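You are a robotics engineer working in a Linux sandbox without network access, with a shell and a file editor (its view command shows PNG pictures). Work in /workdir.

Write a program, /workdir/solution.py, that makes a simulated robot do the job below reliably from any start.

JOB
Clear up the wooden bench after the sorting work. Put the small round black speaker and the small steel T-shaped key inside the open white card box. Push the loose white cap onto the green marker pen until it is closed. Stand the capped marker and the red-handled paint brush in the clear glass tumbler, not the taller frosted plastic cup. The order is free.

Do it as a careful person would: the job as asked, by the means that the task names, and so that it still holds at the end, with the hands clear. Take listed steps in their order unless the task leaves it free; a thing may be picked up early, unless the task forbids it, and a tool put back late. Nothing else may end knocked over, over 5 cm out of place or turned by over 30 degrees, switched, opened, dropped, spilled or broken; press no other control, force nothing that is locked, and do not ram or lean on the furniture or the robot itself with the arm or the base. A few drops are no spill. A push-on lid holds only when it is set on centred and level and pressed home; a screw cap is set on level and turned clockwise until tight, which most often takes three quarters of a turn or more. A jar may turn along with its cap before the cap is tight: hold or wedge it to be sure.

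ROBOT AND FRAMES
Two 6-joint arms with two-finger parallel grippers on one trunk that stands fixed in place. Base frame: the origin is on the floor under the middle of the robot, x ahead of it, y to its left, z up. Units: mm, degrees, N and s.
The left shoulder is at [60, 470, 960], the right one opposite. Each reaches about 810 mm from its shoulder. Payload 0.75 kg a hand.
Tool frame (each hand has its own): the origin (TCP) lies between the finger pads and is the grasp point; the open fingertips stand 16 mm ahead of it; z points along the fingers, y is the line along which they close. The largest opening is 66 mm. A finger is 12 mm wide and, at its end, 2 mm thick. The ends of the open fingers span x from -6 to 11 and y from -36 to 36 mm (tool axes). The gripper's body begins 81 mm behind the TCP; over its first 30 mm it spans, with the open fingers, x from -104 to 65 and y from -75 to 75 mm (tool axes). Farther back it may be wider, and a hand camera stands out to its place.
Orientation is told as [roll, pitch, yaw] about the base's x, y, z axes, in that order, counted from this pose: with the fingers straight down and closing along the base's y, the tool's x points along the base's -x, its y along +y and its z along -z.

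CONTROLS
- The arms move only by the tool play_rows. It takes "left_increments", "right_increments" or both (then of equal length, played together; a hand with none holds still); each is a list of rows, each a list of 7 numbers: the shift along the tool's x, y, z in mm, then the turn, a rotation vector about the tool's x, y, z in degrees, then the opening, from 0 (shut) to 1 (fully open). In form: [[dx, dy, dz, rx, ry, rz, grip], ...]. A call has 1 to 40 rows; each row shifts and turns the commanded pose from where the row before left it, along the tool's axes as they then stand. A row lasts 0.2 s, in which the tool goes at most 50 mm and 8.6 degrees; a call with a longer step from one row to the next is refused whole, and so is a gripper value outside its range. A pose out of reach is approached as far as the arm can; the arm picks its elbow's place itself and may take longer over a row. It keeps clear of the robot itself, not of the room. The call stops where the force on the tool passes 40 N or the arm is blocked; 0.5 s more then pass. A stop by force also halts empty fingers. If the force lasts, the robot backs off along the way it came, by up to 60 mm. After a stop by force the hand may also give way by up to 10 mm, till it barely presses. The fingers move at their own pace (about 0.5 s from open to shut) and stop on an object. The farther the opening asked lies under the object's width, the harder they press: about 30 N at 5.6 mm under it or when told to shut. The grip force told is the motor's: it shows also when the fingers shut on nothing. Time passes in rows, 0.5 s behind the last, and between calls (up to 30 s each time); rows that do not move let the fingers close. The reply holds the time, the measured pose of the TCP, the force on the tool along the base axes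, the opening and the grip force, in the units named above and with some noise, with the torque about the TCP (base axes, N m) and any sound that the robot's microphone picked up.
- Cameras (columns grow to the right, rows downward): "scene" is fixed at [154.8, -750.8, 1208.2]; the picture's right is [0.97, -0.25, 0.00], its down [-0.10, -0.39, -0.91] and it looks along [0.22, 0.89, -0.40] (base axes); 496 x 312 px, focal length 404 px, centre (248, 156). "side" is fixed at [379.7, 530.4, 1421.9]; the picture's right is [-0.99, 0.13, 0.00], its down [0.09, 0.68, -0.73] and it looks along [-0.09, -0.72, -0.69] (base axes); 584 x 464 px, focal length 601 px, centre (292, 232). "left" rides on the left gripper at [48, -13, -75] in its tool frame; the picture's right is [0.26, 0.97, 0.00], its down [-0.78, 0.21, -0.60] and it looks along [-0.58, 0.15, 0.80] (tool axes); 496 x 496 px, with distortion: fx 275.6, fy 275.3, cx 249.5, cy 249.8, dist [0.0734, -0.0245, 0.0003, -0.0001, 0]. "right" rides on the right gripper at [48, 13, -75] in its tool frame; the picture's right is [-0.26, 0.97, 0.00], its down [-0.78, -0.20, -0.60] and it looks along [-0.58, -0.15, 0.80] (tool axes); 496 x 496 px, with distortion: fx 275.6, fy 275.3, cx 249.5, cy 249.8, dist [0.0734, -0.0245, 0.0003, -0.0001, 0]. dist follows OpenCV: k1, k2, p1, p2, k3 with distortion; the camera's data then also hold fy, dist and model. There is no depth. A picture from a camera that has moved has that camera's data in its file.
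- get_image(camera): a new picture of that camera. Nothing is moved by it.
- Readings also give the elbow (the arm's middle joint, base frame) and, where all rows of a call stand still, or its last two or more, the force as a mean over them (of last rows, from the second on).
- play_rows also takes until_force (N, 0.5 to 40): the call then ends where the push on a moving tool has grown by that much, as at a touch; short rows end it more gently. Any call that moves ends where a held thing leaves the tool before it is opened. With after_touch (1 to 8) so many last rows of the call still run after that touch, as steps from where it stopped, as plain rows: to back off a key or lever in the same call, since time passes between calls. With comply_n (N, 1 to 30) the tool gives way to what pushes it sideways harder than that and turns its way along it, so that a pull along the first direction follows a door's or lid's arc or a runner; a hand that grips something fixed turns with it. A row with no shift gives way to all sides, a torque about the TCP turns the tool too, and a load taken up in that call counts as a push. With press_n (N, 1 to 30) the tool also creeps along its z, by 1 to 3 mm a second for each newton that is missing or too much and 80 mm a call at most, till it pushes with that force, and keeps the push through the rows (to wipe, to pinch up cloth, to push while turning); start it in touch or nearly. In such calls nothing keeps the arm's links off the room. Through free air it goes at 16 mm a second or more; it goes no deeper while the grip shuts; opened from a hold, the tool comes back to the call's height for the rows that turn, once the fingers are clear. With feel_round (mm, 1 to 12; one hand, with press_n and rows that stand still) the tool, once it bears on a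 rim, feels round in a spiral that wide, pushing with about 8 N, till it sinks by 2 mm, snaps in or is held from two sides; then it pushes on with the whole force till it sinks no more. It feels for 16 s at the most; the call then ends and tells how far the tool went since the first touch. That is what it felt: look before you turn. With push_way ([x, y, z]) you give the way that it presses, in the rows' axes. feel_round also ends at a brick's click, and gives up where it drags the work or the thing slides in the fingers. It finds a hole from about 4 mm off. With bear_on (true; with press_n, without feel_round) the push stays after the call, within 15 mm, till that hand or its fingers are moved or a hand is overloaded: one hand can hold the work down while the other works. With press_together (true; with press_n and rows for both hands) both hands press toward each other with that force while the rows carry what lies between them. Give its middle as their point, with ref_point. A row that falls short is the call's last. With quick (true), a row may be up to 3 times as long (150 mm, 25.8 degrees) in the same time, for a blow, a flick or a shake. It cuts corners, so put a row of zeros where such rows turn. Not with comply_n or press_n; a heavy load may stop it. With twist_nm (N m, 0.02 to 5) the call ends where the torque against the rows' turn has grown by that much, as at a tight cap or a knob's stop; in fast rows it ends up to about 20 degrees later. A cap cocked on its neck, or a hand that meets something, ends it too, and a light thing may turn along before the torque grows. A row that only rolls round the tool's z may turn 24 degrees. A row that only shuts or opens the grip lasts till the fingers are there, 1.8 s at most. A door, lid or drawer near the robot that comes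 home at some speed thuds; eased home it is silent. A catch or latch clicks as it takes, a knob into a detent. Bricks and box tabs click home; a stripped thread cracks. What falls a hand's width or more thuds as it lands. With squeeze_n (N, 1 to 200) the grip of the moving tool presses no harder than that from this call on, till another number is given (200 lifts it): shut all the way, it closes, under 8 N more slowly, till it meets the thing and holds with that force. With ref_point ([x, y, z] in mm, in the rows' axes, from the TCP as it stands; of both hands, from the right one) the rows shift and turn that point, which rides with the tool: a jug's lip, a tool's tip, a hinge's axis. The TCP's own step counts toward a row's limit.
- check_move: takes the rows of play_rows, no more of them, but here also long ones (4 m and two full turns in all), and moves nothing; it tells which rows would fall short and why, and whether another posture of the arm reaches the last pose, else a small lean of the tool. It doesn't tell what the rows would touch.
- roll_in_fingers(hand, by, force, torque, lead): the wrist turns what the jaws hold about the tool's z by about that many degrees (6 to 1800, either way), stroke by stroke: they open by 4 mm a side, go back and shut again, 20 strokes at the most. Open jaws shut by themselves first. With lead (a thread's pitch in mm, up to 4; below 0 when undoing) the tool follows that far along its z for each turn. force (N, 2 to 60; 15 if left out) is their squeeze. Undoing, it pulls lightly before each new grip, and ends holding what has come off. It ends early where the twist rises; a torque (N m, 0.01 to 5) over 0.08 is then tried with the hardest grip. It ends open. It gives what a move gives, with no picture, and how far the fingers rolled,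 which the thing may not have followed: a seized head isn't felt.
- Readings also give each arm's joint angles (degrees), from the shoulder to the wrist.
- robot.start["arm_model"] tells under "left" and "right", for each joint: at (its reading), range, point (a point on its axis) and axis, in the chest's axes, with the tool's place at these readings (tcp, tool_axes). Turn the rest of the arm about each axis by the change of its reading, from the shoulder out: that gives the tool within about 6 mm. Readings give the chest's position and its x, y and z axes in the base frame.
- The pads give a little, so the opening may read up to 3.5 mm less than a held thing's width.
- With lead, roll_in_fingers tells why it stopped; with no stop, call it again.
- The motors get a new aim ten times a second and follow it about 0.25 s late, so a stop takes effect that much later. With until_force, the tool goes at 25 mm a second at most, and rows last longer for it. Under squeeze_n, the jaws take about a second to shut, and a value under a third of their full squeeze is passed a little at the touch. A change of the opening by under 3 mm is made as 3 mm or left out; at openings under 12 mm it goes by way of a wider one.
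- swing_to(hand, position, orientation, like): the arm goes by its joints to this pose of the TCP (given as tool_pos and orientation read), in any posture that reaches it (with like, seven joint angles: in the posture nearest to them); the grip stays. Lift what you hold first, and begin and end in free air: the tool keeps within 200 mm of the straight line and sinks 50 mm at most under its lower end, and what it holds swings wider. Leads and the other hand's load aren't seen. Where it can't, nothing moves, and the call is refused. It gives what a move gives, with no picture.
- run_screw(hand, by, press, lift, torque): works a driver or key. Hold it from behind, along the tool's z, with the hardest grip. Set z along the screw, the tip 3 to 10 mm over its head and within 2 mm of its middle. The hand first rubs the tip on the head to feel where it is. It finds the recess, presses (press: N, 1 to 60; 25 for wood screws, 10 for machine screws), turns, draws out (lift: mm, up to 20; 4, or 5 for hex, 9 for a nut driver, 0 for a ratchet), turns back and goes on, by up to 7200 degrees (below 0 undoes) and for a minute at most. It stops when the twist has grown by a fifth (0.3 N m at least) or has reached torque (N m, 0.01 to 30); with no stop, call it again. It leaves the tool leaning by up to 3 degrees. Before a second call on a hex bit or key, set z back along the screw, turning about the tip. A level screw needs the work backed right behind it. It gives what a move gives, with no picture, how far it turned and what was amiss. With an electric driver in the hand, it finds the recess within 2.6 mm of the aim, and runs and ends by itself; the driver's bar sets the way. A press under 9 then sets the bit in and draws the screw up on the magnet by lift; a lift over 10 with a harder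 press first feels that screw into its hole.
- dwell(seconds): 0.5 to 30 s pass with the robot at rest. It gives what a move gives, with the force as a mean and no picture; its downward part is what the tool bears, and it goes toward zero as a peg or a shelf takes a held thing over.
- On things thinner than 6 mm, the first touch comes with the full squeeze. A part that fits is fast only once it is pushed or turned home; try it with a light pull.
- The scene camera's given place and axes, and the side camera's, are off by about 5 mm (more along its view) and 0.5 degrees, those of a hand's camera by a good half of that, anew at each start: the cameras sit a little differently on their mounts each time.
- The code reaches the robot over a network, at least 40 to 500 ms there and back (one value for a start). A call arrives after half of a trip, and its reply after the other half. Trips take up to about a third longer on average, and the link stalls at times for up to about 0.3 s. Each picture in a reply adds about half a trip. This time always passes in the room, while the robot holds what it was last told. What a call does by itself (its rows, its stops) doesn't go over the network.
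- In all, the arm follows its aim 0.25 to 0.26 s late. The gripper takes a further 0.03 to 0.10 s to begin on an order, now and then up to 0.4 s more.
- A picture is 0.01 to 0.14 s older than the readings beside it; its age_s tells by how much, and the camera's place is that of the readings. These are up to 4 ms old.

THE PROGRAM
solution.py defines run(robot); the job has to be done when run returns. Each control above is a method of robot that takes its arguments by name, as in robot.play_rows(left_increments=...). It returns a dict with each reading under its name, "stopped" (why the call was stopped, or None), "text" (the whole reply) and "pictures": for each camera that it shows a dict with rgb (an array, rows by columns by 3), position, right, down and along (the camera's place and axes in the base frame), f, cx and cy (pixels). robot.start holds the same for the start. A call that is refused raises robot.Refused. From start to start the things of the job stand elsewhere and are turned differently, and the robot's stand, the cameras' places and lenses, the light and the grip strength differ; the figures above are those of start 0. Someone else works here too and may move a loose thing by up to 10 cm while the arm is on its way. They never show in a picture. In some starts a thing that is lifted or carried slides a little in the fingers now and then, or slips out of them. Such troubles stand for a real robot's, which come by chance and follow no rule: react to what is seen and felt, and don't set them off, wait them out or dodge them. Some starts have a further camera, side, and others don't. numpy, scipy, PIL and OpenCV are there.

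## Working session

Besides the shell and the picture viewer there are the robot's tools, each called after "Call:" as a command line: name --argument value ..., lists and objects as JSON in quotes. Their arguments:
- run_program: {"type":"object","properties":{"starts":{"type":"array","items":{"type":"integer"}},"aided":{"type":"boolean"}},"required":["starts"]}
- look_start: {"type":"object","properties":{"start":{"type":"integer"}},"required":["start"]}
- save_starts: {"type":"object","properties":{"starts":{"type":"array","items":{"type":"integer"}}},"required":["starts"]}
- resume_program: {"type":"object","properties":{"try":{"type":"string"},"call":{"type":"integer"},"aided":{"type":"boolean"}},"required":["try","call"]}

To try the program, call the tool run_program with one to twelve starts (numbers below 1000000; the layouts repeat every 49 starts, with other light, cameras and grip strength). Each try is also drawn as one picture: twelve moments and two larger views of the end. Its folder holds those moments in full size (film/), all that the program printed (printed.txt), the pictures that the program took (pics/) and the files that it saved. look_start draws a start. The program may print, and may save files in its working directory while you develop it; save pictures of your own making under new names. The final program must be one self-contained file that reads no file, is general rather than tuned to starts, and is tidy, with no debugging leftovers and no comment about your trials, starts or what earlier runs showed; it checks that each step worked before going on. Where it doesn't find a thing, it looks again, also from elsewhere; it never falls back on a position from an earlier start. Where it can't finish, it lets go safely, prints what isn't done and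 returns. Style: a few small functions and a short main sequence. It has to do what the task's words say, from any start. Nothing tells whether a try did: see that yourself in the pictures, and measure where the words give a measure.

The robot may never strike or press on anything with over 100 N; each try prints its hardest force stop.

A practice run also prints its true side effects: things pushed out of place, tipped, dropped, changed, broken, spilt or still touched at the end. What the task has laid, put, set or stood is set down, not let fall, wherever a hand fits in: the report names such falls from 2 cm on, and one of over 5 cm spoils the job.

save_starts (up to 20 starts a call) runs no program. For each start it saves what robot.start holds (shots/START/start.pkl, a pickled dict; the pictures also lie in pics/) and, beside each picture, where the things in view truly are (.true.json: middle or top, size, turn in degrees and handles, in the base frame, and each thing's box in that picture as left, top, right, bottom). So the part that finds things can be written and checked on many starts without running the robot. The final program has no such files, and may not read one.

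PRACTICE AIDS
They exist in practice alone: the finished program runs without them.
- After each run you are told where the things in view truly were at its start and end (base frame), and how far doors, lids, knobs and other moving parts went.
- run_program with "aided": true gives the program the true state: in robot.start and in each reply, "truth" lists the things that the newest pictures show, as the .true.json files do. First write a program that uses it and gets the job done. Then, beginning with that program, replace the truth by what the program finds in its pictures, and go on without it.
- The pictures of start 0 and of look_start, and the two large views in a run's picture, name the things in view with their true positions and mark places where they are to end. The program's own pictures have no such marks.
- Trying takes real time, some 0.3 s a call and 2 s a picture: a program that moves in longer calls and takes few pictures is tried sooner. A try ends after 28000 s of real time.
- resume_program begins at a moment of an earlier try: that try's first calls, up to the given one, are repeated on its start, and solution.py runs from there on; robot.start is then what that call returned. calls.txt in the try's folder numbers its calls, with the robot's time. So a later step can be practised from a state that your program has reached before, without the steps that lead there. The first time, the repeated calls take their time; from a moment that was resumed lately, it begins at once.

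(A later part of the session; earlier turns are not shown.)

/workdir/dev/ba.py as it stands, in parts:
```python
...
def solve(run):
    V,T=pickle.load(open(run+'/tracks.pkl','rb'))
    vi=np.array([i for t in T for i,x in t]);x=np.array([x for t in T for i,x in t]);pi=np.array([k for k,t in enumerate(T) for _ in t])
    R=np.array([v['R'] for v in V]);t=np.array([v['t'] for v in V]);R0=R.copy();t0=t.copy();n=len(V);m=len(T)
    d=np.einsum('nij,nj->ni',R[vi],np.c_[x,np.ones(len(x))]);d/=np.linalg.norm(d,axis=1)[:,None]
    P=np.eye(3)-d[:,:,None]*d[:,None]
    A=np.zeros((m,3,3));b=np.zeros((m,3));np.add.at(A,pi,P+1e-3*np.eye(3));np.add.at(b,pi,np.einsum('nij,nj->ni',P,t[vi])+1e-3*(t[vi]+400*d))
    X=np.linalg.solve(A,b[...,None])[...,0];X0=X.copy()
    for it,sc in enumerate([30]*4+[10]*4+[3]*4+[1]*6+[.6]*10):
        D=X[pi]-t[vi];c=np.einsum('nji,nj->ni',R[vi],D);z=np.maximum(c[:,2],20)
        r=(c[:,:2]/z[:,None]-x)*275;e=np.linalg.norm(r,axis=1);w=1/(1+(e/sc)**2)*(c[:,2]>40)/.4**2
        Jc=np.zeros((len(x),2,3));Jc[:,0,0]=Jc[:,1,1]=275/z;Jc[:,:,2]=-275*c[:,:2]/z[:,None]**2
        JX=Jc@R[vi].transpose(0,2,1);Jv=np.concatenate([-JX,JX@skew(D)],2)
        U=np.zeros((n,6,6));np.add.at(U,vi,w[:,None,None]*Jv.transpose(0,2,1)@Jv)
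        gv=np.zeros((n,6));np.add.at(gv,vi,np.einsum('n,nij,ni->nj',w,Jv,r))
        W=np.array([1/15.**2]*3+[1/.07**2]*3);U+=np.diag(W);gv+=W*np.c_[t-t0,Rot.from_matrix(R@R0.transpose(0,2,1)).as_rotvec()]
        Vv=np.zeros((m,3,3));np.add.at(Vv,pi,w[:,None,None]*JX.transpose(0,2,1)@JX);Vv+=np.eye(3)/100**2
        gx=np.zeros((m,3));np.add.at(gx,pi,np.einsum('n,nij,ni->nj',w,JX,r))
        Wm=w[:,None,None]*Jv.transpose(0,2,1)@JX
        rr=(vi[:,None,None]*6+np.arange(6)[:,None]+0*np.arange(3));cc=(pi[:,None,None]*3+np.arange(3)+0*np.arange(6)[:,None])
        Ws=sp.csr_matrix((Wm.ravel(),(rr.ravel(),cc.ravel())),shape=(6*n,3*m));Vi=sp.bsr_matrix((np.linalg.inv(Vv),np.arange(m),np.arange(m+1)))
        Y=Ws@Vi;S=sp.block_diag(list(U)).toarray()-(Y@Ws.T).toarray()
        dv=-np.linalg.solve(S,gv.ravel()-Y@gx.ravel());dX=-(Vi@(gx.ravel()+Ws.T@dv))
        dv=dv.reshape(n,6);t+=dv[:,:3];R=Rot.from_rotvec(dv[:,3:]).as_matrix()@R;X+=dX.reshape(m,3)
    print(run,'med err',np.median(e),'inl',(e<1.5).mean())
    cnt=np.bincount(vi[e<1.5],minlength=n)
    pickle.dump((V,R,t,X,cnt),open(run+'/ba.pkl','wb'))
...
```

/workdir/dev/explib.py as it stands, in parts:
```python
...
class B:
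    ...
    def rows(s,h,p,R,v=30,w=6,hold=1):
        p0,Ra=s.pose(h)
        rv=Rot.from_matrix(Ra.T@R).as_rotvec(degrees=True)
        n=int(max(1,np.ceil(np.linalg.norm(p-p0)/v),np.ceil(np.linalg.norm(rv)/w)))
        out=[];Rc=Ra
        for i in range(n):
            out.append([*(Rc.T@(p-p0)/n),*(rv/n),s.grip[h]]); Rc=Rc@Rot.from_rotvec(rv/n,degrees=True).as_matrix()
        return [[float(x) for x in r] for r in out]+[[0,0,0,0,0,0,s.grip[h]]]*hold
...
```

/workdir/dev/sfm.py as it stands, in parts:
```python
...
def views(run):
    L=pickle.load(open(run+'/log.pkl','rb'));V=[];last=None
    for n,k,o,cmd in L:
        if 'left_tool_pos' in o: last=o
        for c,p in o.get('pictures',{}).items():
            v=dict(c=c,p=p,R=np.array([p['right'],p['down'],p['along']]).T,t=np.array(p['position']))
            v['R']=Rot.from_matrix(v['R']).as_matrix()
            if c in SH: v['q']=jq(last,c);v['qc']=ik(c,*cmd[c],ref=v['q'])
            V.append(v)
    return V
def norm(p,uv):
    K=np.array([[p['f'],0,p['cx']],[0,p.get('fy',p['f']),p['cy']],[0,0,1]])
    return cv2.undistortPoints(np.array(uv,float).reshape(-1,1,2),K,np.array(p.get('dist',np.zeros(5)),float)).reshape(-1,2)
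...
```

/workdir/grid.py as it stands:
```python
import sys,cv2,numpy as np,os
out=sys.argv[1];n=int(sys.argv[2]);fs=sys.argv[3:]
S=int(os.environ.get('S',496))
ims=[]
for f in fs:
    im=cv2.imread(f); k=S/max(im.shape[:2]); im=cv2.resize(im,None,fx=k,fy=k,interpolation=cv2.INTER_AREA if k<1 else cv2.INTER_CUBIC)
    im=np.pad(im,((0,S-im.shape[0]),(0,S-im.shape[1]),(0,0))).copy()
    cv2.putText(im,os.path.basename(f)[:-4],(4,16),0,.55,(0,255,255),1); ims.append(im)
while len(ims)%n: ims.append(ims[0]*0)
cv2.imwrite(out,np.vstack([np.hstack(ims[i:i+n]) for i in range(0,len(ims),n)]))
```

```bash
cd /workdir; mkdir -p src; cat > src/a_kin.py <<'E'
import itertools

import cv2
import numpy as np
from scipy import ndimage, optimize, sparse
from scipy.spatial import cKDTree
from scipy.spatial.transform import Rotation

X, Y, Z = np.eye(3)


class Trouble(Exception):
    """A step did not work out."""


# ---------------------------------------------------------------- poses (4 x 4, mm, degrees)

def pose(place=(0, 0, 0), axes=np.eye(3)):
    out = np.eye(4)
    out[:3, :3], out[:3, 3] = axes, place
    return out


def shift(*place):
    return pose(np.ravel(place))


def turn(axis, degrees=1.0):
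    return pose(axes=cv2.Rodrigues(np.radians(np.multiply(axis, degrees), dtype=float))[0])


def rotvec(frame):
    return Rotation.from_matrix(frame[:3, :3]).as_rotvec(degrees=True)


def inv(frame):
    return pose(-frame[:3, :3].T @ frame[:3, 3], frame[:3, :3].T)


def apply(frame, points):
    return np.asarray(points, float) @ frame[:3, :3].T + frame[:3, 3]


def unit(vector):
    return vector / np.linalg.norm(vector, axis=-1, keepdims=True)


def gap(a, b):
    """Distance and angle between two poses."""
    return np.linalg.norm(a[:3, 3] - b[:3, 3]), np.linalg.norm(rotvec(inv(a) @ b))


# ---------------------------------------------------------------- arm kinematics

UPPER_ARM, FOREARM, WRIST_TO_TCP = np.array([59.55, 0, 300]), 300.0, 199.7
JOINT_LOW = np.array([-168, -98, 14, -168, 12, -168])
JOINT_HIGH = np.array([168, 66, 170, 168, 120, 168])
FINGERS_DOWN = turn(Y, 180)


def links(shoulder, q):
    """The elbow's, the wrist's and the tool's frame at these joint angles."""
    upper = shift(shoulder) @ turn(Z, q[0]) @ turn(Y, q[1])
    elbow = upper @ shift(UPPER_ARM) @ turn(Y, q[2] - 90)
    wrist = elbow @ shift(FOREARM * X) @ turn(X, q[3]) @ turn(Y, q[4])
    return elbow, wrist, wrist @ turn(X, q[5]) @ shift(WRIST_TO_TCP * X) @ turn(Y, 90)


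def joints_for(shoulder, tool):
    """The elbow-up joint angles that give this tool pose, or None out of reach."""
    wrist = tool[:3, 3] - WRIST_TO_TCP * tool[:3, 2] - shoulder
    span, upper = np.linalg.norm(wrist), np.linalg.norm(UPPER_ARM)
    if not 50 < span < upper + FOREARM:
        return None
    crank = np.arctan2(UPPER_ARM[0], UPPER_ARM[2])
    lift = np.arccos((upper ** 2 + span ** 2 - FOREARM ** 2) / (2 * upper * span))
    bend = np.arccos((span ** 2 - upper ** 2 - FOREARM ** 2) / (2 * upper * FOREARM))
    q = np.degrees([np.arctan2(wrist[1], wrist[0]),
                    np.arccos(wrist[2] / span) - lift - crank, bend + crank])
    m = inv(turn(Z, q[0]) @ turn(Y, q[1] + q[2] - 90)) @ tool @ turn(Y, -90)
    return np.r_[q, np.degrees([np.arctan2(m[1, 0], -m[2, 0]), np.arccos(np.clip(m[0, 0], -1, 1)),
                                np.arctan2(m[0, 1], m[0, 2])])]


E
cat > src/c_view.py <<'E'
# ---------------------------------------------------------------- pictures and self-calibration

CALIBRATION_SPREAD = np.array([1, 1, 1, 3, 3, 3, 3, 3, 3, 0.25, 0.25, 0.25])


class View:
    """A hand camera's picture, placed by its arm's present calibration."""

    def __init__(self, arm, picture):
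        self.arm, self.rgb, self.width = arm, np.ascontiguousarray(picture["rgb"]), arm.width
        self.read_q = arm.read_q
        axes = np.column_stack([picture["right"], picture["down"], picture["along"]])
        read = pose(picture["position"], Rotation.from_matrix(axes).as_matrix())
        self.mount = inv(links(arm.shoulder, self.read_q)[2]) @ read
        self.focal = np.array([picture["f"], picture.get("fy", picture["f"])])
        self.centre = np.array([picture["cx"], picture["cy"]]) - 0.5
        self.dist = np.array(picture.get("dist", np.zeros(5)), float)
        self.place()

    def camera_for(self, errors):
        tool = links(self.arm.shoulder, self.read_q + errors[:6])[2]
        return tool @ shift(errors[6:9]) @ self.mount @ turn(errors[9:12])

    def place(self):
        self.camera = self.camera_for(self.arm.errors)
        self.tool = links(self.arm.shoulder, self.read_q + self.arm.errors[:6])[2]
        self.eye = self.camera[:3, 3]

    def project(self, points):
        """Pixels of base-frame points; far outside the picture for those out of view."""
        local = apply(inv(self.camera), points)
        flat = local[..., :2] / np.maximum(local[..., 2:], 1e-3)
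        r2 = np.minimum((flat ** 2).sum(-1, keepdims=True), 2.5)
        pixels = flat * (1 + self.dist[0] * r2 + self.dist[1] * r2 ** 2) * self.focal + self.centre
        return np.clip(pixels, -2000, 2500)

    def undistort(self, pixels):
        flat = (np.reshape(pixels, (-1, 1, 2)) - self.centre) / self.focal
        return cv2.undistortPoints(flat, np.eye(3), self.dist).reshape(-1, 2)


def features(view):
    grey = cv2.GaussianBlur(cv2.cvtColor(view.rgb, cv2.COLOR_RGB2GRAY), (0, 0), 0.7)
    mask = cv2.erode(view.free.astype(np.uint8), np.ones((9, 9)))
    sift = cv2.SIFT_create(1200, contrastThreshold=0.012, enable_precise_upscale=True)
    points, marks = sift.detectAndCompute(grey, mask)
    if len(points) < 10:
        return np.zeros((2, 2)), np.zeros((2, 128), np.float32)
    return view.undistort([p.pt for p in points]), np.sqrt(marks / marks.sum(1, keepdims=True))


def matches(first, second):
    """Index pairs of the features that two pictures share."""
    apart = 1 - first[1] @ second[1].T
    best, two = apart.argmin(1), np.partition(apart, 1, axis=1)
    mutual = apart.argmin(0)[best] == np.arange(len(best))
    found = np.nonzero(mutual & (two[:, 0] < 0.55 * two[:, 1]))[0]
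    if len(found) >= 12:
        _, fits = cv2.findEssentialMat(first[0][found], second[0][best[found]], np.eye(3),
                                       cv2.RANSAC, 0.99, 0.005, 200)
        if fits is not None and fits.sum() >= 12:
            return np.column_stack([found, best[found]])[fits[:, 0] > 0]
    return np.zeros((0, 2), int)


def sightings(views):
    """For each sighting of a landmark in three or more views: view, landmark, image point."""
    found = [features(view) for view in views]
    first = np.cumsum([0] + [len(f[0]) for f in found])
    pairs = np.vstack([matches(found[i], found[j]) + first[[i, j]]
                       for i, j in itertools.combinations(range(len(views)), 2)])
    graph = sparse.coo_matrix((np.ones(len(pairs)), pairs.T), shape=(first[-1],) * 2)
    mark = sparse.csgraph.connected_components(graph, directed=False)[1]
    seen_in = np.repeat(np.arange(len(views)), np.diff(first))
    distinct = np.bincount(np.unique(np.column_stack([mark, seen_in]), axis=0)[:, 0])
    keep = ((distinct >= 3) & (distinct == np.bincount(mark)))[mark]
    if keep.sum() < 200:
        raise Trouble("the hand cameras see too little to calibrate the arms")
    points = np.vstack([f[0] for f in found])
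    return seen_in[keep], np.unique(mark[keep], return_inverse=True)[1], points[keep]


def summed(index, values):
    out = np.zeros((index.max() + 1,) + values.shape[1:])
    np.add.at(out, index, values)
    return out


def triangulate(cameras, mark, flat):
    rays = unit(np.einsum("nij,nj->ni", cameras[:, :3, :3], np.c_[flat, np.ones(len(flat))]))
    across = 1.001 * np.eye(3) - rays[:, :, None] * rays[:, None]
    aim = across @ (cameras[:, :3, 3] + 400 * rays)[..., None]
    return np.linalg.solve(summed(mark, across), summed(mark, aim))[..., 0]


def camera_motion(view, arms):
    """How the camera shifts and turns (own axes; mm, rad) with each calibration value."""
    out = np.zeros((6, len(arms), 12))
    for k, step in enumerate(np.eye(12) * 0.01):
        moved = inv(view.camera) @ view.camera_for(view.arm.errors + step)
        spin = (moved - moved.T)[[2, 0, 1], [1, 2, 0]] / 2
        out[:, arms.index(view.arm), k] = np.r_[moved[:3, 3], spin] / 0.01
    return out.reshape(6, -1)


def adjust(arms, views, seen_in, mark, flat, places, tolerance):
    """One robust Gauss-Newton step on the arms' errors and the landmarks; gives the misfits."""
    cameras = np.array([view.camera for view in views])[seen_in]
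    local = np.einsum("nji,nj->ni", cameras[:, :3, :3], places[mark] - cameras[:, :3, 3])
    depth, focal = np.maximum(local[:, 2:], 30), views[0].focal[0]
    miss = (local[:, :2] / depth - flat) * focal
    size = np.where(local[:, 2] > 60, np.linalg.norm(miss, axis=1), 1e3)
    weight = (1 / np.hypot(tolerance, size))[:, None, None]
    by_local = np.concatenate([np.tile(np.eye(2), (len(flat), 1, 1)),
                               -(local[:, :2] / depth)[..., None]], 2) * (focal / depth)[..., None]
    by_local, miss = by_local * weight, miss[..., None] * weight
    by_place = by_local @ cameras[:, :3, :3].transpose(0, 2, 1)
    by_error = np.concatenate([-by_local, np.cross(by_local, local[:, None])], 2)
    by_error = by_error @ np.array([camera_motion(view, arms) for view in views])[seen_in]
    own = np.linalg.inv(summed(mark, by_place.transpose(0, 2, 1) @ by_place) + np.eye(3) / 150 ** 2)
    shared = summed(mark, by_place.transpose(0, 2, 1) @ by_error)
    pull = summed(mark, by_place.transpose(0, 2, 1) @ miss)
    errors = np.concatenate([arm.errors for arm in arms])
    prior = np.tile(4 / CALIBRATION_SPREAD ** 2, len(arms))
    by_error, tied = by_error.reshape(-1, len(errors)), (own @ shared).reshape(-1, len(errors))
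    normal = by_error.T @ by_error + np.diag(prior) - tied.T @ shared.reshape(tied.shape)
    step = -np.linalg.solve(normal, by_error.T @ miss.ravel() + prior * errors - tied.T @ pull.ravel())
    places -= (own @ (pull + (shared @ step)[..., None]))[..., 0]
    for arm, value in zip(arms, (errors + step).reshape(len(arms), -1)):
        arm.errors = value
    for view in views:
        view.place()
    return size


def calibrate(arms, views):
    """Finds the joints' zero errors and the cameras' seats; gives the well-seen landmarks."""
    seen_in, mark, flat = sightings(views)
    for tolerances in ([30, 30, 15, 8, 4], [4, 2, 2, 1, 1, 0.7, 0.7, 0.7]):
        places = triangulate(np.array([view.camera for view in views])[seen_in], mark, flat)
        for tolerance in tolerances:
            misfit = adjust(arms, views, seen_in, mark, flat, places, tolerance)
    if np.median(misfit) > 1.2:
        raise Trouble("the arms' calibration does not fit the pictures")
    rays = unit(places[mark] - np.array([view.eye for view in views])[seen_in])
    count = np.bincount(mark)
    parallax = 1 - np.linalg.norm(summed(mark, rays), axis=1) / count
    return places[(summed(mark, misfit) / count < 1) & (parallax > 0.004)]


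E
cat > dev/t_cal.py <<'E'
import sys,pickle,time
exec(open('src/a_kin.py').read()+open('src/c_view.py').read())
np.set_printoptions(linewidth=200,suppress=True,precision=2)
class A:
    def __init__(s,h): s.name=h;s.shoulder=np.array([60,470 if h=='left' else -470,960.]);s.errors=np.zeros(12)
def load(run):
    L=pickle.load(open(run+'/log.pkl','rb'));arms={h:A(h) for h in('left','right')};V=[]
    for n,k,o,*_ in L:
        if 'left_tool_pos' in o:
            for h,a in arms.items():
                a.read_q=joints_for(a.shoulder,pose(o[h+'_tool_pos'],Rotation.from_euler('xyz',o[h+'_orientation'],degrees=True).as_matrix())@FINGERS_DOWN);a.width=o[h+'_width']
        for c,p in o.get('pictures',{}).items():
            if c in arms: V.append(View(arms[c],p))
    for h in arms:
        a=np.array([v.rgb.mean(2) for v in V if v.arm.name==h]);m=np.percentile(a,90,axis=0)>70
        for v in V:
            if v.arm.name==h: v.free=m
    return list(arms.values()),V
if __name__=='__main__':
  for run in sys.argv[1:]:
    arms,V=load(run);V=[v for i,v in enumerate(V)][::3]+V[1::3]
    t=time.time();P=calibrate(arms,V);print(run,len(V),len(P),time.time()-t,[a.errors for a in arms])
    z=P[(abs(P[:,2]-734)<10)];print('bench',np.median(z[:,2]),len(z))
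    pickle.dump([a.errors for a in arms],open(run+'/errors.pkl','wb'))
    ref=[v.tool.copy() for v in V];rng=np.random.default_rng(0)
    for n in (10,16,16,24,24):
        for a in arms:a.errors=np.zeros(12)
        for v in V:v.place()
        sub=[]
        for a in arms: c=[v for v in V if v.arm is a];sub+=[c[i] for i in rng.choice(len(c),n//2,replace=False)]
        t=time.time();P=calibrate(arms,sub)
        for v in V:v.place()
        d=np.array([v.tool[:3,3]-r[:3,3] for v,r in zip(V,ref)]);z=P[(abs(P[:,2]-734)<10)]
        print(n,'t %.1f'%(time.time()-t),'mean',d.mean(0),'std',d.std(0),'ang %.2f'%np.mean([gap(v.tool,r)[1] for v,r in zip(V,ref)]),'bench %.1f'%np.median(z[:,2]))
E
python3 dev/t_cal.py runs/005_start{1,3,7}
```

```text
runs/005_start1 62 2029 24.074385404586792 [array([ 1.17,  0.07,  0.53, -0.21,  3.71,  2.05,  0.24,  0.33, -1.42,  0.09, -0.02, -0.01]), array([ 0.16,  0.23, -0.13,  2.66, -0.65, -1.94, -4.33, -0.46,  5.32,  0.09, -0.12, -0.08])]
bench 733.8451163464529 1053
10 t 1.2 mean [ 1.64 -0.63  1.85] std [1.35 1.11 0.63] ang 0.57 bench 735.4
16 t 2.1 mean [ 0.67 -0.01  0.55] std [0.25 0.14 0.44] ang 0.10 bench 735.3
16 t 2.4 mean [-0.7  -0.13  0.73] std [0.45 0.35 0.56] ang 0.18 bench 734.9
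24 t 4.0 mean [-0.16  0.5  -0.73] std [0.22 0.11 0.14] ang 0.11 bench 733.1
24 t 4.0 mean [-0.46  0.57  0.63] std [0.27 0.67 0.26] ang 0.11 bench 734.0
runs/005_start3 62 2034 19.62412738800049 [array([ 1.22, -0.18,  0.33, -2.27, -0.39,  1.87, -1.73,  1.72,  3.62, -0.11,  0.08,  0.08]), array([ 1.15,  0.22, -0.01, -2.41, -2.02, -3.14, -1.54, -1.73,  2.83, -0.06, -0.04, -0.13])]
bench 733.961991340394 1108
10 t 1.2 mean [-0.25 -0.15 -0.48] std [0.36 0.19 0.23] ang 0.14 bench 733.4
16 t 2.2 mean [-0.02 -0.19 -0.06] std [0.15 0.06 0.17] ang 0.07 bench 733.8
16 t 2.2 mean [-0.21 -0.34 -0.67] std [0.25 0.09 0.3 ] ang 0.09 bench 733.3
24 t 4.1 mean [ 0.14  0.1  -0.04] std [0.05 0.08 0.07] ang 0.05 bench 733.7
24 t 4.1 mean [0.15 0.13 0.04] std [0.08 0.14 0.07] ang 0.06 bench 733.8
runs/005_start7 62 1668 18.158695220947266 [array([ 0.49, -0.26,  0.34, -3.33, -2.18,  1.49, -0.09, -0.49, -0.21,  0.09,  0.11,  0.1 ]), array([-0.57, -0.44,  0.75,  0.17,  0.19,  3.37,  2.66,  0.84, -1.11, -0.04, -0.13, -0.08])]
bench 734.7356828236632 913
10 t 1.1 mean [-0.17  1.27 -0.36] std [0.41 0.28 0.31] ang 0.10 bench 734.9
16 t 2.0 mean [ 0.13  0.12 -0.9 ] std [0.08 0.09 0.21] ang 0.10 bench 733.5
16 t 2.1 mean [ 0.43  0.5  -0.09] std [0.17 0.12 0.23] ang 0.14 bench 734.6
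24 t 3.7 mean [ 0.32  0.2  -0.54] std [0.13 0.18 0.19] ang 0.08 bench 734.6
24 t 3.5 mean [ 0.33 -0.02 -0.61] std [0.08 0.14 0.1 ] ang 0.04 bench 733.7
```

```bash
cd /workdir; sed -i 's/JOINT_LOW = np.array(\[-168, -98, 14,/JOINT_LOW = np.array([-168, -98, 24,/' src/a_kin.py; sed -i 's/picture\["cy"\]\]) - 0.5/picture["cy"]])/' src/c_view.py
cat > src/b_arm.py <<'E'
# ---------------------------------------------------------------- moving an arm

FULL_OPENING = 66.0
FRICTION_BAND = np.array([0.08, 0.9, 0.35, 0.08, 0.25, 0.15])


def eased(count):
    return (1 - np.cos(np.pi * np.arange(1, count + 1) / count)) / 2


class Arm:
    """One arm. Poses are true ones: the readings with the calibrated errors added."""

    def __init__(self, robot, name):
        self.robot, self.name = robot, name
        self.shoulder = np.add(robot.start["chest position"], robot.start["arm_model"][name]["point"][1])
        self.errors = np.zeros(12)
        self.lead = np.zeros(6)
        self.opening = FULL_OPENING
        self.load = None
        self.read(robot.start)
        self.home = self.read_q

    def read(self, reply):
        spin = Rotation.from_euler("xyz", reply[self.name + "_orientation"], degrees=True)
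        q = joints_for(self.shoulder, pose(reply[self.name + "_tool_pos"], spin.as_matrix()) @ FINGERS_DOWN)
        if q is not None:
            self.read_q = q
        self.width = reply[self.name + "_width"]
        self.force = np.array(reply[self.name + "_wrist_force"])

    @property
    def q(self):
        return self.read_q + self.errors[:6]

    @property
    def tool(self):
        return links(self.shoulder, self.q)[2]

    def solve(self, tool):
        q = joints_for(self.shoulder, tool)
        return q if q is not None and (q > JOINT_LOW).all() and (q < JOINT_HIGH).all() else None

    def line(self, start, goal, speed):
        """Joint angles along a straight move at about speed mm a row, or None out of reach."""
        length, angle = gap(start, goal)
        spin = rotvec(inv(start) @ goal)
        path = [self.solve(shift(s * (goal - start)[:3, 3]) @ start @ turn(spin, s))
                for s in eased(int(1.6 * max(length / speed, angle / 5)) + 1)]
        return None if any(q is None for q in path) else path

    def arc(self, start, goal):
        """Joint angles along a move by the joints."""
        tools = [links(self.shoulder, q)[2] for q in np.linspace(start, goal, 7)]
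        length, angle = 6 * np.max([gap(a, b) for a, b in zip(tools, tools[1:])], axis=0)
        return [start + s * (goal - start) for s in eased(int(1.6 * max(length / 32, angle / 6.5)) + 1)]

    def play(self, rows, **options):
        for first in range(0, len(rows), 40):
            chunk = [[*map(float, row), self.opening / FULL_OPENING] for row in rows[first:first + 40]]
            reply = self.robot.play_rows(**{self.name + "_increments": chunk}, **options)
            self.read(reply)
            if reply["stopped"]:
                break
        return reply["stopped"]

    def follow(self, path, **options):
        """Runs along joint angles, leading each joint by its friction; tells why it stopped."""
        stops = np.vstack([self.read_q, np.array(path) - self.errors[:6]])
        aims, lead = [self.read_q + self.lead], self.lead
        for before, after in zip(stops, stops[1:]):
            lead = np.where(np.abs(after - before) > 0.02, np.sign(after - before) * FRICTION_BAND, lead)
            aims.append(after + lead)
        tools = [links(self.shoulder, q)[2] for q in aims + aims[-1:]]
        steps = [inv(a) @ b for a, b in zip(tools, tools[1:])]
        stopped = self.play([np.r_[step[:3, 3], rotvec(step)] for step in steps], **options)
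        self.lead = lead if stopped else np.clip(aims[-1] - self.read_q, -FRICTION_BAND, FRICTION_BAND)
        return stopped

    def settle(self, goal, tolerance=0.7):
        """Takes up what a move has left over."""
        for _ in range(6):
            off, angle = gap(self.tool, goal)
            q = joints_for(self.shoulder, goal)
            if q is None or (off < tolerance and angle < tolerance):
                break
            self.follow([q])

    def grip(self, opening, **options):
        self.opening = float(np.clip(opening, 0, FULL_OPENING))
        self.play([np.zeros(6)] * 3, **options)


E
cat > dev/logger.py <<'E'
import pickle as _pk
class _Log:
    def __init__(s,r): s._r=r;s.start=r.start;s.Refused=r.Refused;s.L=[('start',{},r.start)]
    def __getattr__(s,n):
        f=getattr(s._r,n)
        def g(**k):
            o=f(**k);s.L.append((n,k,o));return o
        return g
_run=run
def run(robot):
    np.set_printoptions(linewidth=200,suppress=True,precision=2)
    r=_Log(robot)
    try: _run(r)
    finally: _pk.dump(r.L,open('log.pkl','wb'))
E
cat > dev/exp3.py <<'E'
def go(a,T,tol=.5):
    q=a.solve(T);assert q is not None,(a.name,T,joints_for(a.shoulder,T))
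    a.follow(a.arc(a.q,q));s='%s %.1f'%(a.name,gap(a.tool,T)[0])
    for i in range(5):
        if gap(a.tool,T)[0]<tol: break
        a.follow([q]);s+=' %.1f'%gap(a.tool,T)[0]
    print(s,a.q-q)
def down(p,yaw=0,pitch=0,roll=0): return shift(p)@turn(X,roll)@turn(Y,pitch)@turn(Z,yaw)@FINGERS_DOWN
def run(robot):
    L,R=arms=[Arm(robot,n) for n in('left','right')]
    for a in arms: a.errors=np.array(ERR[arms.index(a)])
    pic=lambda a: robot.get_image(camera=a.name)
    go(R,down([330,-350,1050]))
    for p,yaw,pi,ro in [([345,102,830],0,0,0),([345,160,820],-90,0,0),([390,140,800],0,-40,0),([345,-25,800],0,0,0),([360,-25,800],-90,0,0),([383,275,830],0,0,0),([383,275,830],-90,0,0),([470,130,900],0,0,0),([430,130,900],-60,0,0)]:
        go(L,shift(0,0,60)@L.tool,3);go(L,down(np.add(p,[0,0,50]),yaw,pi,ro),3);go(L,down(p,yaw,pi,ro));pic(L)
    go(L,down([330,350,1050]))
    for p,yaw,pi,ro in [([425,-173,790],0,0,0),([425,-173,790],90,0,0),([480,-120,800],0,-10,0),([440,-99,790],0,-40,0),([470,-20,900],0,-20,10)]:
        go(R,shift(0,0,60)@R.tool,3);go(R,down(np.add(p,[0,0,50]),yaw,pi,ro),3);go(R,down(p,yaw,pi,ro));pic(R)
    go(R,down([380,-130,1000]))
    cam=shift(48,-13,-75)@pose(axes=Rotation.from_matrix(np.array([[.26,.97,0],[-.78,.21,-.6],[-.58,.15,.8]]).T).as_matrix())
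    C=pose([380,120,1060],np.array([[1,0,0],[0,0,-1],[0,-1,0.]]).T@np.diag([-1,1,1.]))
    C=pose([380,120,1060],np.array([[-1,0,0],[0,0,-1],[0,-1,0.]]).T)
    best=None
    for r in range(0,360,15):
        T=C@turn(Z,r)@inv(cam);q=L.solve(T)
        if q is not None and (best is None or np.abs(q-L.q).max()<best[0]): best=np.abs(q-L.q).max(),T
    go(L,best[1])
    for yaw in (0,90,-90):
        go(R,down([380,-110,1000],yaw))
        for w in (66,17):
            R.grip(w);pic(L);pic(R)
    R.grip(66)
    robot.get_image(camera='scene')
E
python3 - <<'E'
import pickle
e=pickle.load(open('/workdir/runs/005_start1/errors.pkl','rb'))
open('/workdir/dev/err1.py','w').write('ERR=%r\n'%[x.round(3).tolist() for x in e])
E
cat src/a_kin.py src/b_arm.py src/c_view.py dev/err1.py dev/exp3.py dev/logger.py > solution.py
python3 - <<'E'
exec(open('/workdir/solution.py').read())
for n,sh,ps in (('l',[60,470,960],[([345,102,830],0,0,0),([345,160,820],-90,0,0),([390,140,800],0,-40,0),([345,-25,800],0,0,0),([360,-25,800],-90,0,0),([383,275,830],0,0,0),([383,275,830],-90,0,0),([470,130,900],0,0,0),([430,130,900],-60,0,0)]),('r',[60,-470,960],[([425,-173,790],0,0,0),([425,-173,790],90,0,0),([480,-120,800],0,-10,0),([440,-99,790],0,-40,0),([470,-20,900],0,-20,10),([380,-110,1000],-90,0,0),([380,-110,1000],90,0,0)])):
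    for p in ps: print(n,p,np.round(joints_for(np.array(sh),down(*p))))
E
```

```text
l ([345, 102, 830], 0, 0, 0) [-52.  32.  89.   0.  59. -52.]
l ([345, 160, 820], -90, 0, 0) [-47.  26. 102.  -0.  52.  43.]
l ([390, 140, 800], 0, -40, 0) [ -59.   30.  112.   69.   36. -116.]
l ([345, -25, 800], 0, 0, 0) [-60.  56.  49.   0.  75. -60.]
l ([360, -25, 800], -90, 0, 0) [-59.  58.  45.  -0.  77.  31.]
l ([383, 275, 830], 0, 0, 0) [-31.  18. 113.   0.  49. -31.]
l ([383, 275, 830], -90, 0, 0) [-31.  18. 113.  -0.  49.  59.]
l ([470, 130, 900], 0, 0, 0) [-40.  40.  61.   0.  80. -40.]
l ([430, 130, 900], -60, 0, 0) [-43.  33.  72.  -0.  75.  17.]
r ([425, -173, 790], 0, 0, 0) [39. 37. 89. -0. 54. 39.]
r ([425, -173, 790], 90, 0, 0) [ 39.  37.  89.   0.  54. -51.]
r ([480, -120, 800], 0, -10, 0) [42. 45. 72. -8. 56. 46.]
r ([440, -99, 790], 0, -40, 0) [ 56.  39.  96. -62.  37. 104.]
r ([470, -20, 900], 0, -20, 10) [ 51.  42.  59. -11.  59.  56.]
r ([380, -110, 1000], -90, 0, 0) [ 48.  25.  66.  -0.  89. 138.]
r ([380, -110, 1000], 90, 0, 0) [ 48.  25.  66.   0.  89. -42.]
```

Call:
run_program --starts '[1]'

```text
start 1: the program ran to its end; ended at 256 s after 190 calls; force stops 0; side effects: none; picture: runs/006_start1/film.png
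truly, at the start (base frame, mm): small black speaker middle [503.0, -99.0, 742.0], turned 157.0 degrees; white card insert top [523.0, 15.0, 736.0], turned 176.0 degrees; small steel t key middle [425.0, -173.0, 738.0], turned 55.0 degrees; green marker middle [345.0, -25.0, 743.0], turned 0.0 degrees; glass tumbler middle [500.0, 130.0, 780.0], turned -90.0 degrees; narrow red paint brush middle [383.0, 275.0, 741.0], turned -97.0 degrees; marker cap middle [345.0, 102.0, 752.0], turned -90.0 degrees; frosted plastic cup middle [588.0, 110.0, 797.0], turned -90.0 degrees; black three-way socket wrench middle [515.0, 285.0, 742.0], turned -90.0 degrees; white card insert middle [523.0, 15.0, 763.0], turned 176.0 degrees; pale grey light switch middle [427.0, -302.0, 740.0], turned -73.0 degrees; black webbing strap middle [416.0, -338.0, 743.0], its own corners [[414.0, -465.0, 735.0], [406.0, -305.0, 747.0], [387.0, -282.0, 741.0], [384.0, -458.0, 735.0]], 88% lying open
truly, at the end (base frame, mm): small black speaker middle [503.0, -99.0, 742.0], turned 157.0 degrees; white card insert top [523.0, 15.0, 736.0], turned 176.0 degrees; small steel t key middle [425.0, -173.0, 738.0], turned 55.0 degrees; green marker middle [345.0, -25.0, 743.0], turned 0.0 degrees; glass tumbler middle [500.0, 130.0, 780.0], turned -90.0 degrees; narrow red paint brush middle [383.0, 275.0, 741.0], turned -97.0 degrees; white card insert middle [523.0, 15.0, 763.0], turned 176.0 degrees; pale grey light switch middle [427.0, -302.0, 740.0], turned -73.0 degrees; marker cap middle [345.0, 102.0, 752.0], turned -90.0 degrees; black trim bar middle [570.0, -170.0, 741.0], turned 0.0 degrees; black webbing strap middle [416.0, -338.0, 743.0], its own corners [[414.0, -465.0, 735.0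], [406.0, -305.0, 747.0], [387.0, -282.0, 741.0], [384.0, -458.0, 735.0]], 88% lying open; frosted plastic cup middle [588.0, 110.0, 797.0], turned -90.0 degrees; red perfume bottle middle [571.0, -271.0, 749.0], turned 35.0 degrees; perfume bottle sprayer middle [612.0, -242.0, 749.0], slid to -0.0 (shut 0.0, open 2.0); blue bottle opener middle [546.0, -343.0, 736.0], turned -150.0 degrees; black three-way socket wrench middle [515.0, 285.0, 742.0], turned -90.0 degrees
truly, parts that move: perfume bottle sprayer slides from 0 (shut) to 2 (open) mm: -0 at the start, -0 to -0 on the way, -0 at the end
  0.1 ]
left 2.4 [ 0.03 -0.03 -0.29 -0.21  0.02  0.03]
left 3.1 0.8 2.9 0.4 [-0.05  0.08 -0.2   0.1   0.26  0.07]
left 2.4 [ 0.06  0.26  0.08 -0.05 -0.06  0.03]
left 4.0 1.2 [-0.12 -0.11  0.08  0.38  0.05 -0.71]
left 1.0 2.8 1.4 1.5 1.3 1.7 [-0.11 -0.2  -0.01 -0.21  0.15  0.35]
left 1.7 [ 0.05 -0.18  0.1   0.19  0.17 -0.38]
left 1.7 [-0.02  0.22 -0.59  0.47  0.59 -0.07]
left 3.9 7.8 7.7 2.4 2.4 3.6 [ 0.03  0.01  0.69  0.03 -0.91 -0.18]
left 2.5 [ 0.03 -0.27  0.75 -0.06 -0.12  0.15]
left 11.5 2.2 [ 0.05  0.32 -0.94 -0.07  0.48  0.24]
left 0.8 2.4 0.6 1.0 3.9 5.8 [ 0.    0.26  0.59  0.06 -0.58  0.05]
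left 4.7 5.1 5.1 0.3 [ 0.01 -0.01  0.06 -0.1   0.01  0.06]
left 3.4 0.9 [ 0.15 -0.32  0.27 -0.27 -0.33  0.15]
left 2.1 1.8 0.5 1.9 1.4 0.6 [ 0.08 -0.04  0.02 -0.06  0.11  0.23]
left 2.0 [-0.03 -0.12  0.43  0.09 -0.26 -0.15]
left 2.9 [ 0.01 -0.18 -0.29  0.33  0.28 -0.37]
left 1.6 1.4 1.2 1.1 1.1 0.4 [-0.03 -0.   -0.05 -0.03  0.14 -0.13]
left 2.4 [ 0.09 -0.05  0.49 -0.04 -0.44  0.13]
left 2.0 [ 0.04  0.67 -1.34  0.21  0.92 -0.12]
left 1.1 2.9 1.3 0.9 1.2 1.3 [-0.02  0.12  0.01  0.1  -0.23  0.18]
left 4.6 0.4 [ 0.04 -0.02  0.02 -0.08  0.07  0.08]
left 2.3 [ 0.02 -0.4   0.35  0.25 -0.76  0.06]
left 7.9 1.3 0.8 1.1 1.0 1.3 [-0.07 -0.02  0.09 -0.06  0.16 -0.27]
left 2.0 2.3 1.8 0.8 1.0 0.8 [ 0.    0.1  -0.08 -0.08 -0.1   0.14]
right 3.6 1.6 [-0.28 -0.21  0.01  0.11  0.03 -0.1 ]
right 2.6 [-0.08  0.43 -0.35 -0.34  0.44  0.16]
right 3.2 6.4 5.0 0.8 1.7 1.9 [-0.09 -0.19  0.02 -0.07 -0.06  0.  ]
right 1.9 [ 0.05  0.11  0.12 -0.28  0.02  0.16]
right 2.7 [ 0.01 -0.1  -0.23  0.07 -0.11  0.21]
right 3.2 0.6 0.8 0.9 1.0 2.0 [-0.11  0.06 -0.4   0.01  0.32 -0.01]
right 2.9 [-0.01  0.36 -0.04  0.02  0.09 -0.24]
right 3.9 1.2 [-0.01 -0.09 -0.04 -0.05 -0.04  0.1 ]
right 1.1 2.2 1.4 1.4 0.8 1.4 [ 0.15  0.1   0.01 -0.14 -0.01  0.41]
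right 2.6 [-0.01  0.21 -0.    0.19  0.31 -0.39]
right 3.1 1.1 [ 0.14 -0.23  0.51 -0.98 -0.39  0.89]
right 4.4 2.4 1.3 1.8 2.1 1.2 [-0.01 -0.03  0.19  0.05 -0.26  0.04]
right 1.9 [ 0.05 -0.12  0.23  0.34  0.03  0.18]
right 3.7 1.1 [ 0.03  0.15 -0.48  0.21  0.57 -0.44]
right 2.1 5.0 4.8 2.1 1.9 1.2 [ 0.04 -0.08  0.03  0.01 -0.19  0.09]
right 5.3 5.1 2.3 1.2 0.5 [-0.02  0.04  0.03  0.   -0.02  0.04]
left 4.7 2.9 4.7 0.5 [-0.02 -0.08  0.08 -0.06 -0.15 -0.26]
right 2.1 1.0 1.7 1.9 1.6 1.2 [-0.02  0.08  0.08  0.03  0.09 -0.26]
right 3.2 2.1 1.1 1.9 1.8 0.4 [-0.01 -0.06  0.13 -0.   -0.23 -0.  ]
right 3.6 2.1 1.7 1.9 0.6 0.6 [ 0.03  0.01  0.1   0.01 -0.13 -0.07]
```

```bash
cd /workdir; d=$(ls -d runs/* | tail -1); echo $d; cat $d/printed.txt | cut -c1-120; ls $d/pics/*.png | xargs -n1 basename | tr '\n' ' '
```

```text
runs/006_start1
right 0.1 [-0.61 -0.34  0.35  0.91 -0.51 -0.71]
left 2.8 [ 0.04 -0.16  0.73 -0.08 -0.37  0.07]
left 2.9 [ 0.17  0.22 -0.61  0.11  0.31  0.01]
left 2.3 2.5 2.3 2.0 0.7 1.4 [ 0.12 -0.    0.02  0.08  0.18  0.03]
left 1.1 [ 0.05  0.06  0.09 -0.05 -0.02  0.1 ]
left 2.4 [ 0.03 -0.03 -0.29 -0.21  0.02  0.03]
left 3.1 0.8 2.9 0.4 [-0.05  0.08 -0.2   0.1   0.26  0.07]
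left 2.4 [ 0.06  0.26  0.08 -0.05 -0.06  0.03]
left 4.0 1.2 [-0.12 -0.11  0.08  0.38  0.05 -0.71]
left 1.0 2.8 1.4 1.5 1.3 1.7 [-0.11 -0.2  -0.01 -0.21  0.15  0.35]
left 1.7 [ 0.05 -0.18  0.1   0.19  0.17 -0.38]
left 1.7 [-0.02  0.22 -0.59  0.47  0.59 -0.07]
left 3.9 7.8 7.7 2.4 2.4 3.6 [ 0.03  0.01  0.69  0.03 -0.91 -0.18]
left 2.5 [ 0.03 -0.27  0.75 -0.06 -0.12  0.15]
left 11.5 2.2 [ 0.05  0.32 -0.94 -0.07  0.48  0.24]
left 0.8 2.4 0.6 1.0 3.9 5.8 [ 0.    0.26  0.59  0.06 -0.58  0.05]
left 4.7 5.1 5.1 0.3 [ 0.01 -0.01  0.06 -0.1   0.01  0.06]
left 3.4 0.9 [ 0.15 -0.32  0.27 -0.27 -0.33  0.15]
left 2.1 1.8 0.5 1.9 1.4 0.6 [ 0.08 -0.04  0.02 -0.06  0.11  0.23]
left 2.0 [-0.03 -0.12  0.43  0.09 -0.26 -0.15]
left 2.9 [ 0.01 -0.18 -0.29  0.33  0.28 -0.37]
left 1.6 1.4 1.2 1.1 1.1 0.4 [-0.03 -0.   -0.05 -0.03  0.14 -0.13]
left 2.4 [ 0.09 -0.05  0.49 -0.04 -0.44  0.13]
left 2.0 [ 0.04  0.67 -1.34  0.21  0.92 -0.12]
left 1.1 2.9 1.3 0.9 1.2 1.3 [-0.02  0.12  0.01  0.1  -0.23  0.18]
left 4.6 0.4 [ 0.04 -0.02  0.02 -0.08  0.07  0.08]
left 2.3 [ 0.02 -0.4   0.35  0.25 -0.76  0.06]
left 7.9 1.3 0.8 1.1 1.0 1.3 [-0.07 -0.02  0.09 -0.06  0.16 -0.27]
left 2.0 2.3 1.8 0.8 1.0 0.8 [ 0.    0.1  -0.08 -0.08 -0.1   0.14]
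right 3.6 1.6 [-0.28 -0.21  0.01  0.11  0.03 -0.1 ]
right 2.6 [-0.08  0.43 -0.35 -0.34  0.44  0.16]
right 3.2 6.4 5.0 0.8 1.7 1.9 [-0.09 -0.19  0.02 -0.07 -0.06  0.  ]
right 1.9 [ 0.05  0.11  0.12 -0.28  0.02  0.16]
right 2.7 [ 0.01 -0.1  -0.23  0.07 -0.11  0.21]
right 3.2 0.6 0.8 0.9 1.0 2.0 [-0.11  0.06 -0.4   0.01  0.32 -0.01]
right 2.9 [-0.01  0.36 -0.04  0.02  0.09 -0.24]
right 3.9 1.2 [-0.01 -0.09 -0.04 -0.05 -0.04  0.1 ]
right 1.1 2.2 1.4 1.4 0.8 1.4 [ 0.15  0.1   0.01 -0.14 -0.01  0.41]
right 2.6 [-0.01  0.21 -0.    0.19  0.31 -0.39]
right 3.1 1.1 [ 0.14 -0.23  0.51 -0.98 -0.39  0.89]
right 4.4 2.4 1.3 1.8 2.1 1.2 [-0.01 -0.03  0.19  0.05 -0.26  0.04]
right 1.9 [ 0.05 -0.12  0.23  0.34  0.03  0.18]
right 3.7 1.1 [ 0.03  0.15 -0.48  0.21  0.57 -0.44]
right 2.1 5.0 4.8 2.1 1.9 1.2 [ 0.04 -0.08  0.03  0.01 -0.19  0.09]
right 5.3 5.1 2.3 1.2 0.5 [-0.02  0.04  0.03  0.   -0.02  0.04]
left 4.7 2.9 4.7 0.5 [-0.02 -0.08  0.08 -0.06 -0.15 -0.26]
right 2.1 1.0 1.7 1.9 1.6 1.2 [-0.02  0.08  0.08  0.03  0.09 -0.26]
right 3.2 2.1 1.1 1.9 1.8 0.4 [-0.01 -0.06  0.13 -0.   -0.23 -0.  ]
right 3.6 2.1 1.7 1.9 0.6 0.6 [ 0.03  0.01  0.1   0.01 -0.13 -0.07]
000_left.png 000_right.png 000_scene.png 000_side.png 012_left.png 021_left.png 034_left.png 045_left.png 057_left.png 073_left.png 084_left.png 095_left.png 107_left.png 125_right.png 136_right.png 147_right.png 159_right.png 170_right.png 188_left.png 189_right.png 192_left.png 193_right.png 202_left.png 203_right.png 205_left.png 206_right.png 216_left.png 217_right.png 219_left.png 220_right.png 222_scene.png 
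```

```bash
cd /workdir/runs/006_start1/pics; python3 /workdir/grid.py /workdir/v/a.png 4 034_left.png 045_left.png 095_left.png 159_right.png 188_left.png 192_left.png 202_left.png 193_right.png
```

```text
(no output)
```

View /workdir/v/a.png

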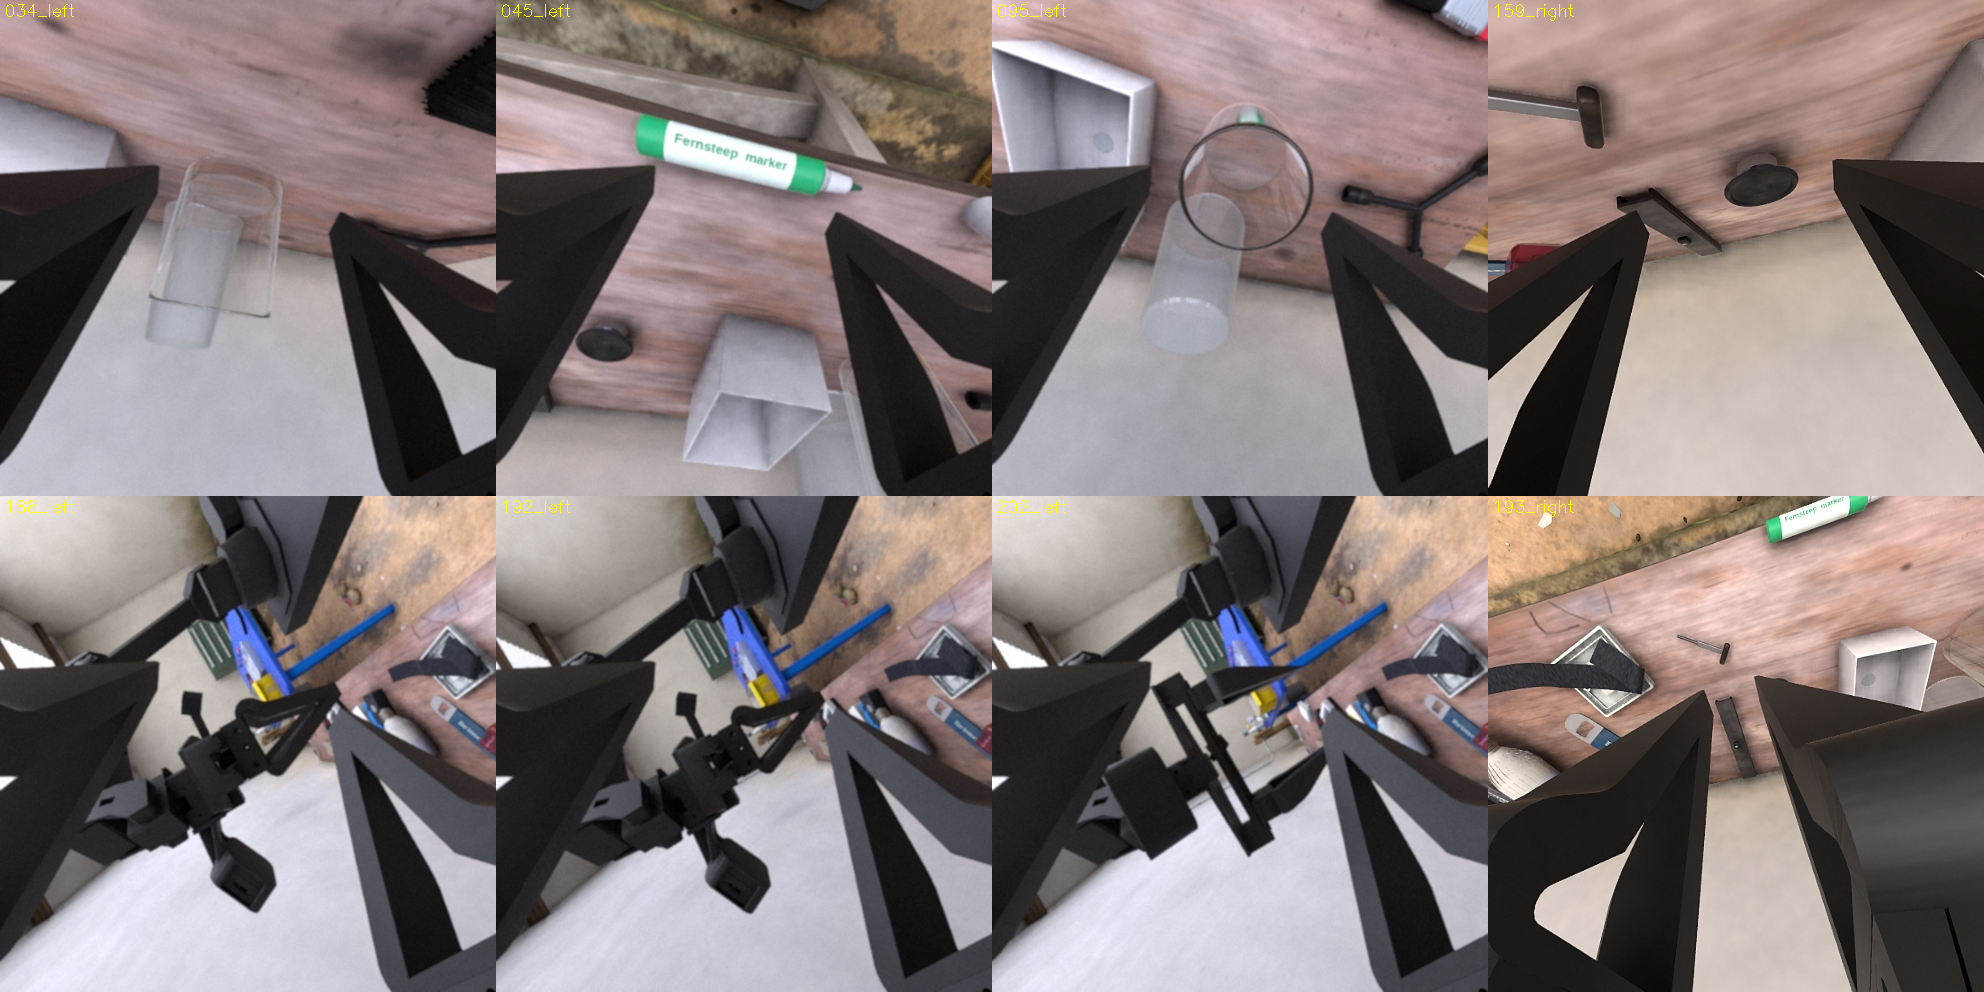

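```bash
cd /workdir; cat > dev/meas.py <<'E'
import sys,pickle,time,glob
exec(open('dev/t_cal.py').read().split("if __name__")[0])
arms,V=load('runs/006_start1')
for a,e in zip(arms,pickle.load(open('runs/005_start1/errors.pkl','rb'))): a.errors=e
for v in V:v.place()
def ortho(v,F,w,h,k,gam=1,step=10):
    u,t=np.meshgrid(np.arange(w[0],w[1],1/k),np.arange(h[0],h[1],1/k))
    px=v.project(apply(F,np.stack([u,t,0*u],-1))).astype('f4')
    im=cv2.remap(v.rgb,px[...,0],px[...,1],cv2.INTER_CUBIC)[:,:,::-1];im=(255*(im/255)**gam).astype('u1').copy();o=im.copy()
    for x in range(-300,300,step):
        cv2.line(o,(int((x-w[0])*k),0),(int((x-w[0])*k),2000),(0,255,255) if x%50==0 else (255,255,0),1)
        cv2.line(o,(0,int((x-h[0])*k)),(2000,int((x-h[0])*k)),(0,255,255) if x%50==0 else (255,255,0),1)
    im=cv2.addWeighted(im,.75,o,.25,0)
    for x in range(-300,300,2*step):
        cv2.putText(im,str(x),(int((x-w[0])*k),10),0,.35,(0,0,255),1);cv2.putText(im,str(x),(0,int((x-h[0])*k)),0,.35,(0,0,255),1)
    return im
if __name__=='__main__':
  print([(i,v.arm.name) for i,v in enumerate(V)])
  XZ=pose(axes=np.array([X,Z,-Y]).T);YZ=pose(axes=np.array([Y,Z,X]).T)
  a=ortho(V[18],V[19].tool@XZ,(-130,90),(-230,30),3,.5);b=ortho(V[20],V[21].tool@YZ,(-110,110),(-230,30),3,.5);c=ortho(V[26],V[27].tool@YZ,(-110,110),(-230,30),3,.5)
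  cv2.imwrite('v/a.png',np.hstack([a,b,c]))
  m=ortho(V[5],shift(345,-25,742.5)@turn(Z,90),(-90,90),(-25,25),5.5)
  br=ortho(V[7],shift(383,275,741)@turn(Z,-97),(-90,90),(-25,25),5.5)
  k=ortho(V[11],shift(425,-173,737.5)@turn(Z,55),(-45,45),(-25,25),5.5);s=ortho(V[13],shift(503,-99,749),(-45,45),(-25,25),5.5)
  bx=ortho(V[15],shift(523,15,792)@turn(Z,176),(-90,90),(-50,50),2.75);tu=ortho(V[9],shift(500,130,826),(-90,90),(-50,50),2.75)
  cp=ortho(V[2],shift(345,102,770),(-22.5,22.5),(-12.5,12.5),11,step=5);c2=ortho(V[6],shift(345,102,734)@pose(axes=np.array([X,Z,-Y]).T)@turn(Z,90),(-5,40),(-12.5,12.5),11,step=5)
  cv2.imwrite('v/b.png',np.hstack([np.vstack([m,br,np.hstack([k,s])[:,:m.shape[1]]]),np.vstack([bx,tu,cp])]))
E
python3 dev/meas.py
```

```text
[(0, 'right'), (1, 'left'), (2, 'left'), (3, 'left'), (4, 'left'), (5, 'left'), (6, 'left'), (7, 'left'), (8, 'left'), (9, 'left'), (10, 'left'), (11, 'right'), (12, 'right'), (13, 'right'), (14, 'right'), (15, 'right'), (16, 'left'), (17, 'right'), (18, 'left'), (19, 'right'), (20, 'left'), (21, 'right'), (22, 'left'), (23, 'right'), (24, 'left'), (25, 'right'), (26, 'left'), (27, 'right')]
```

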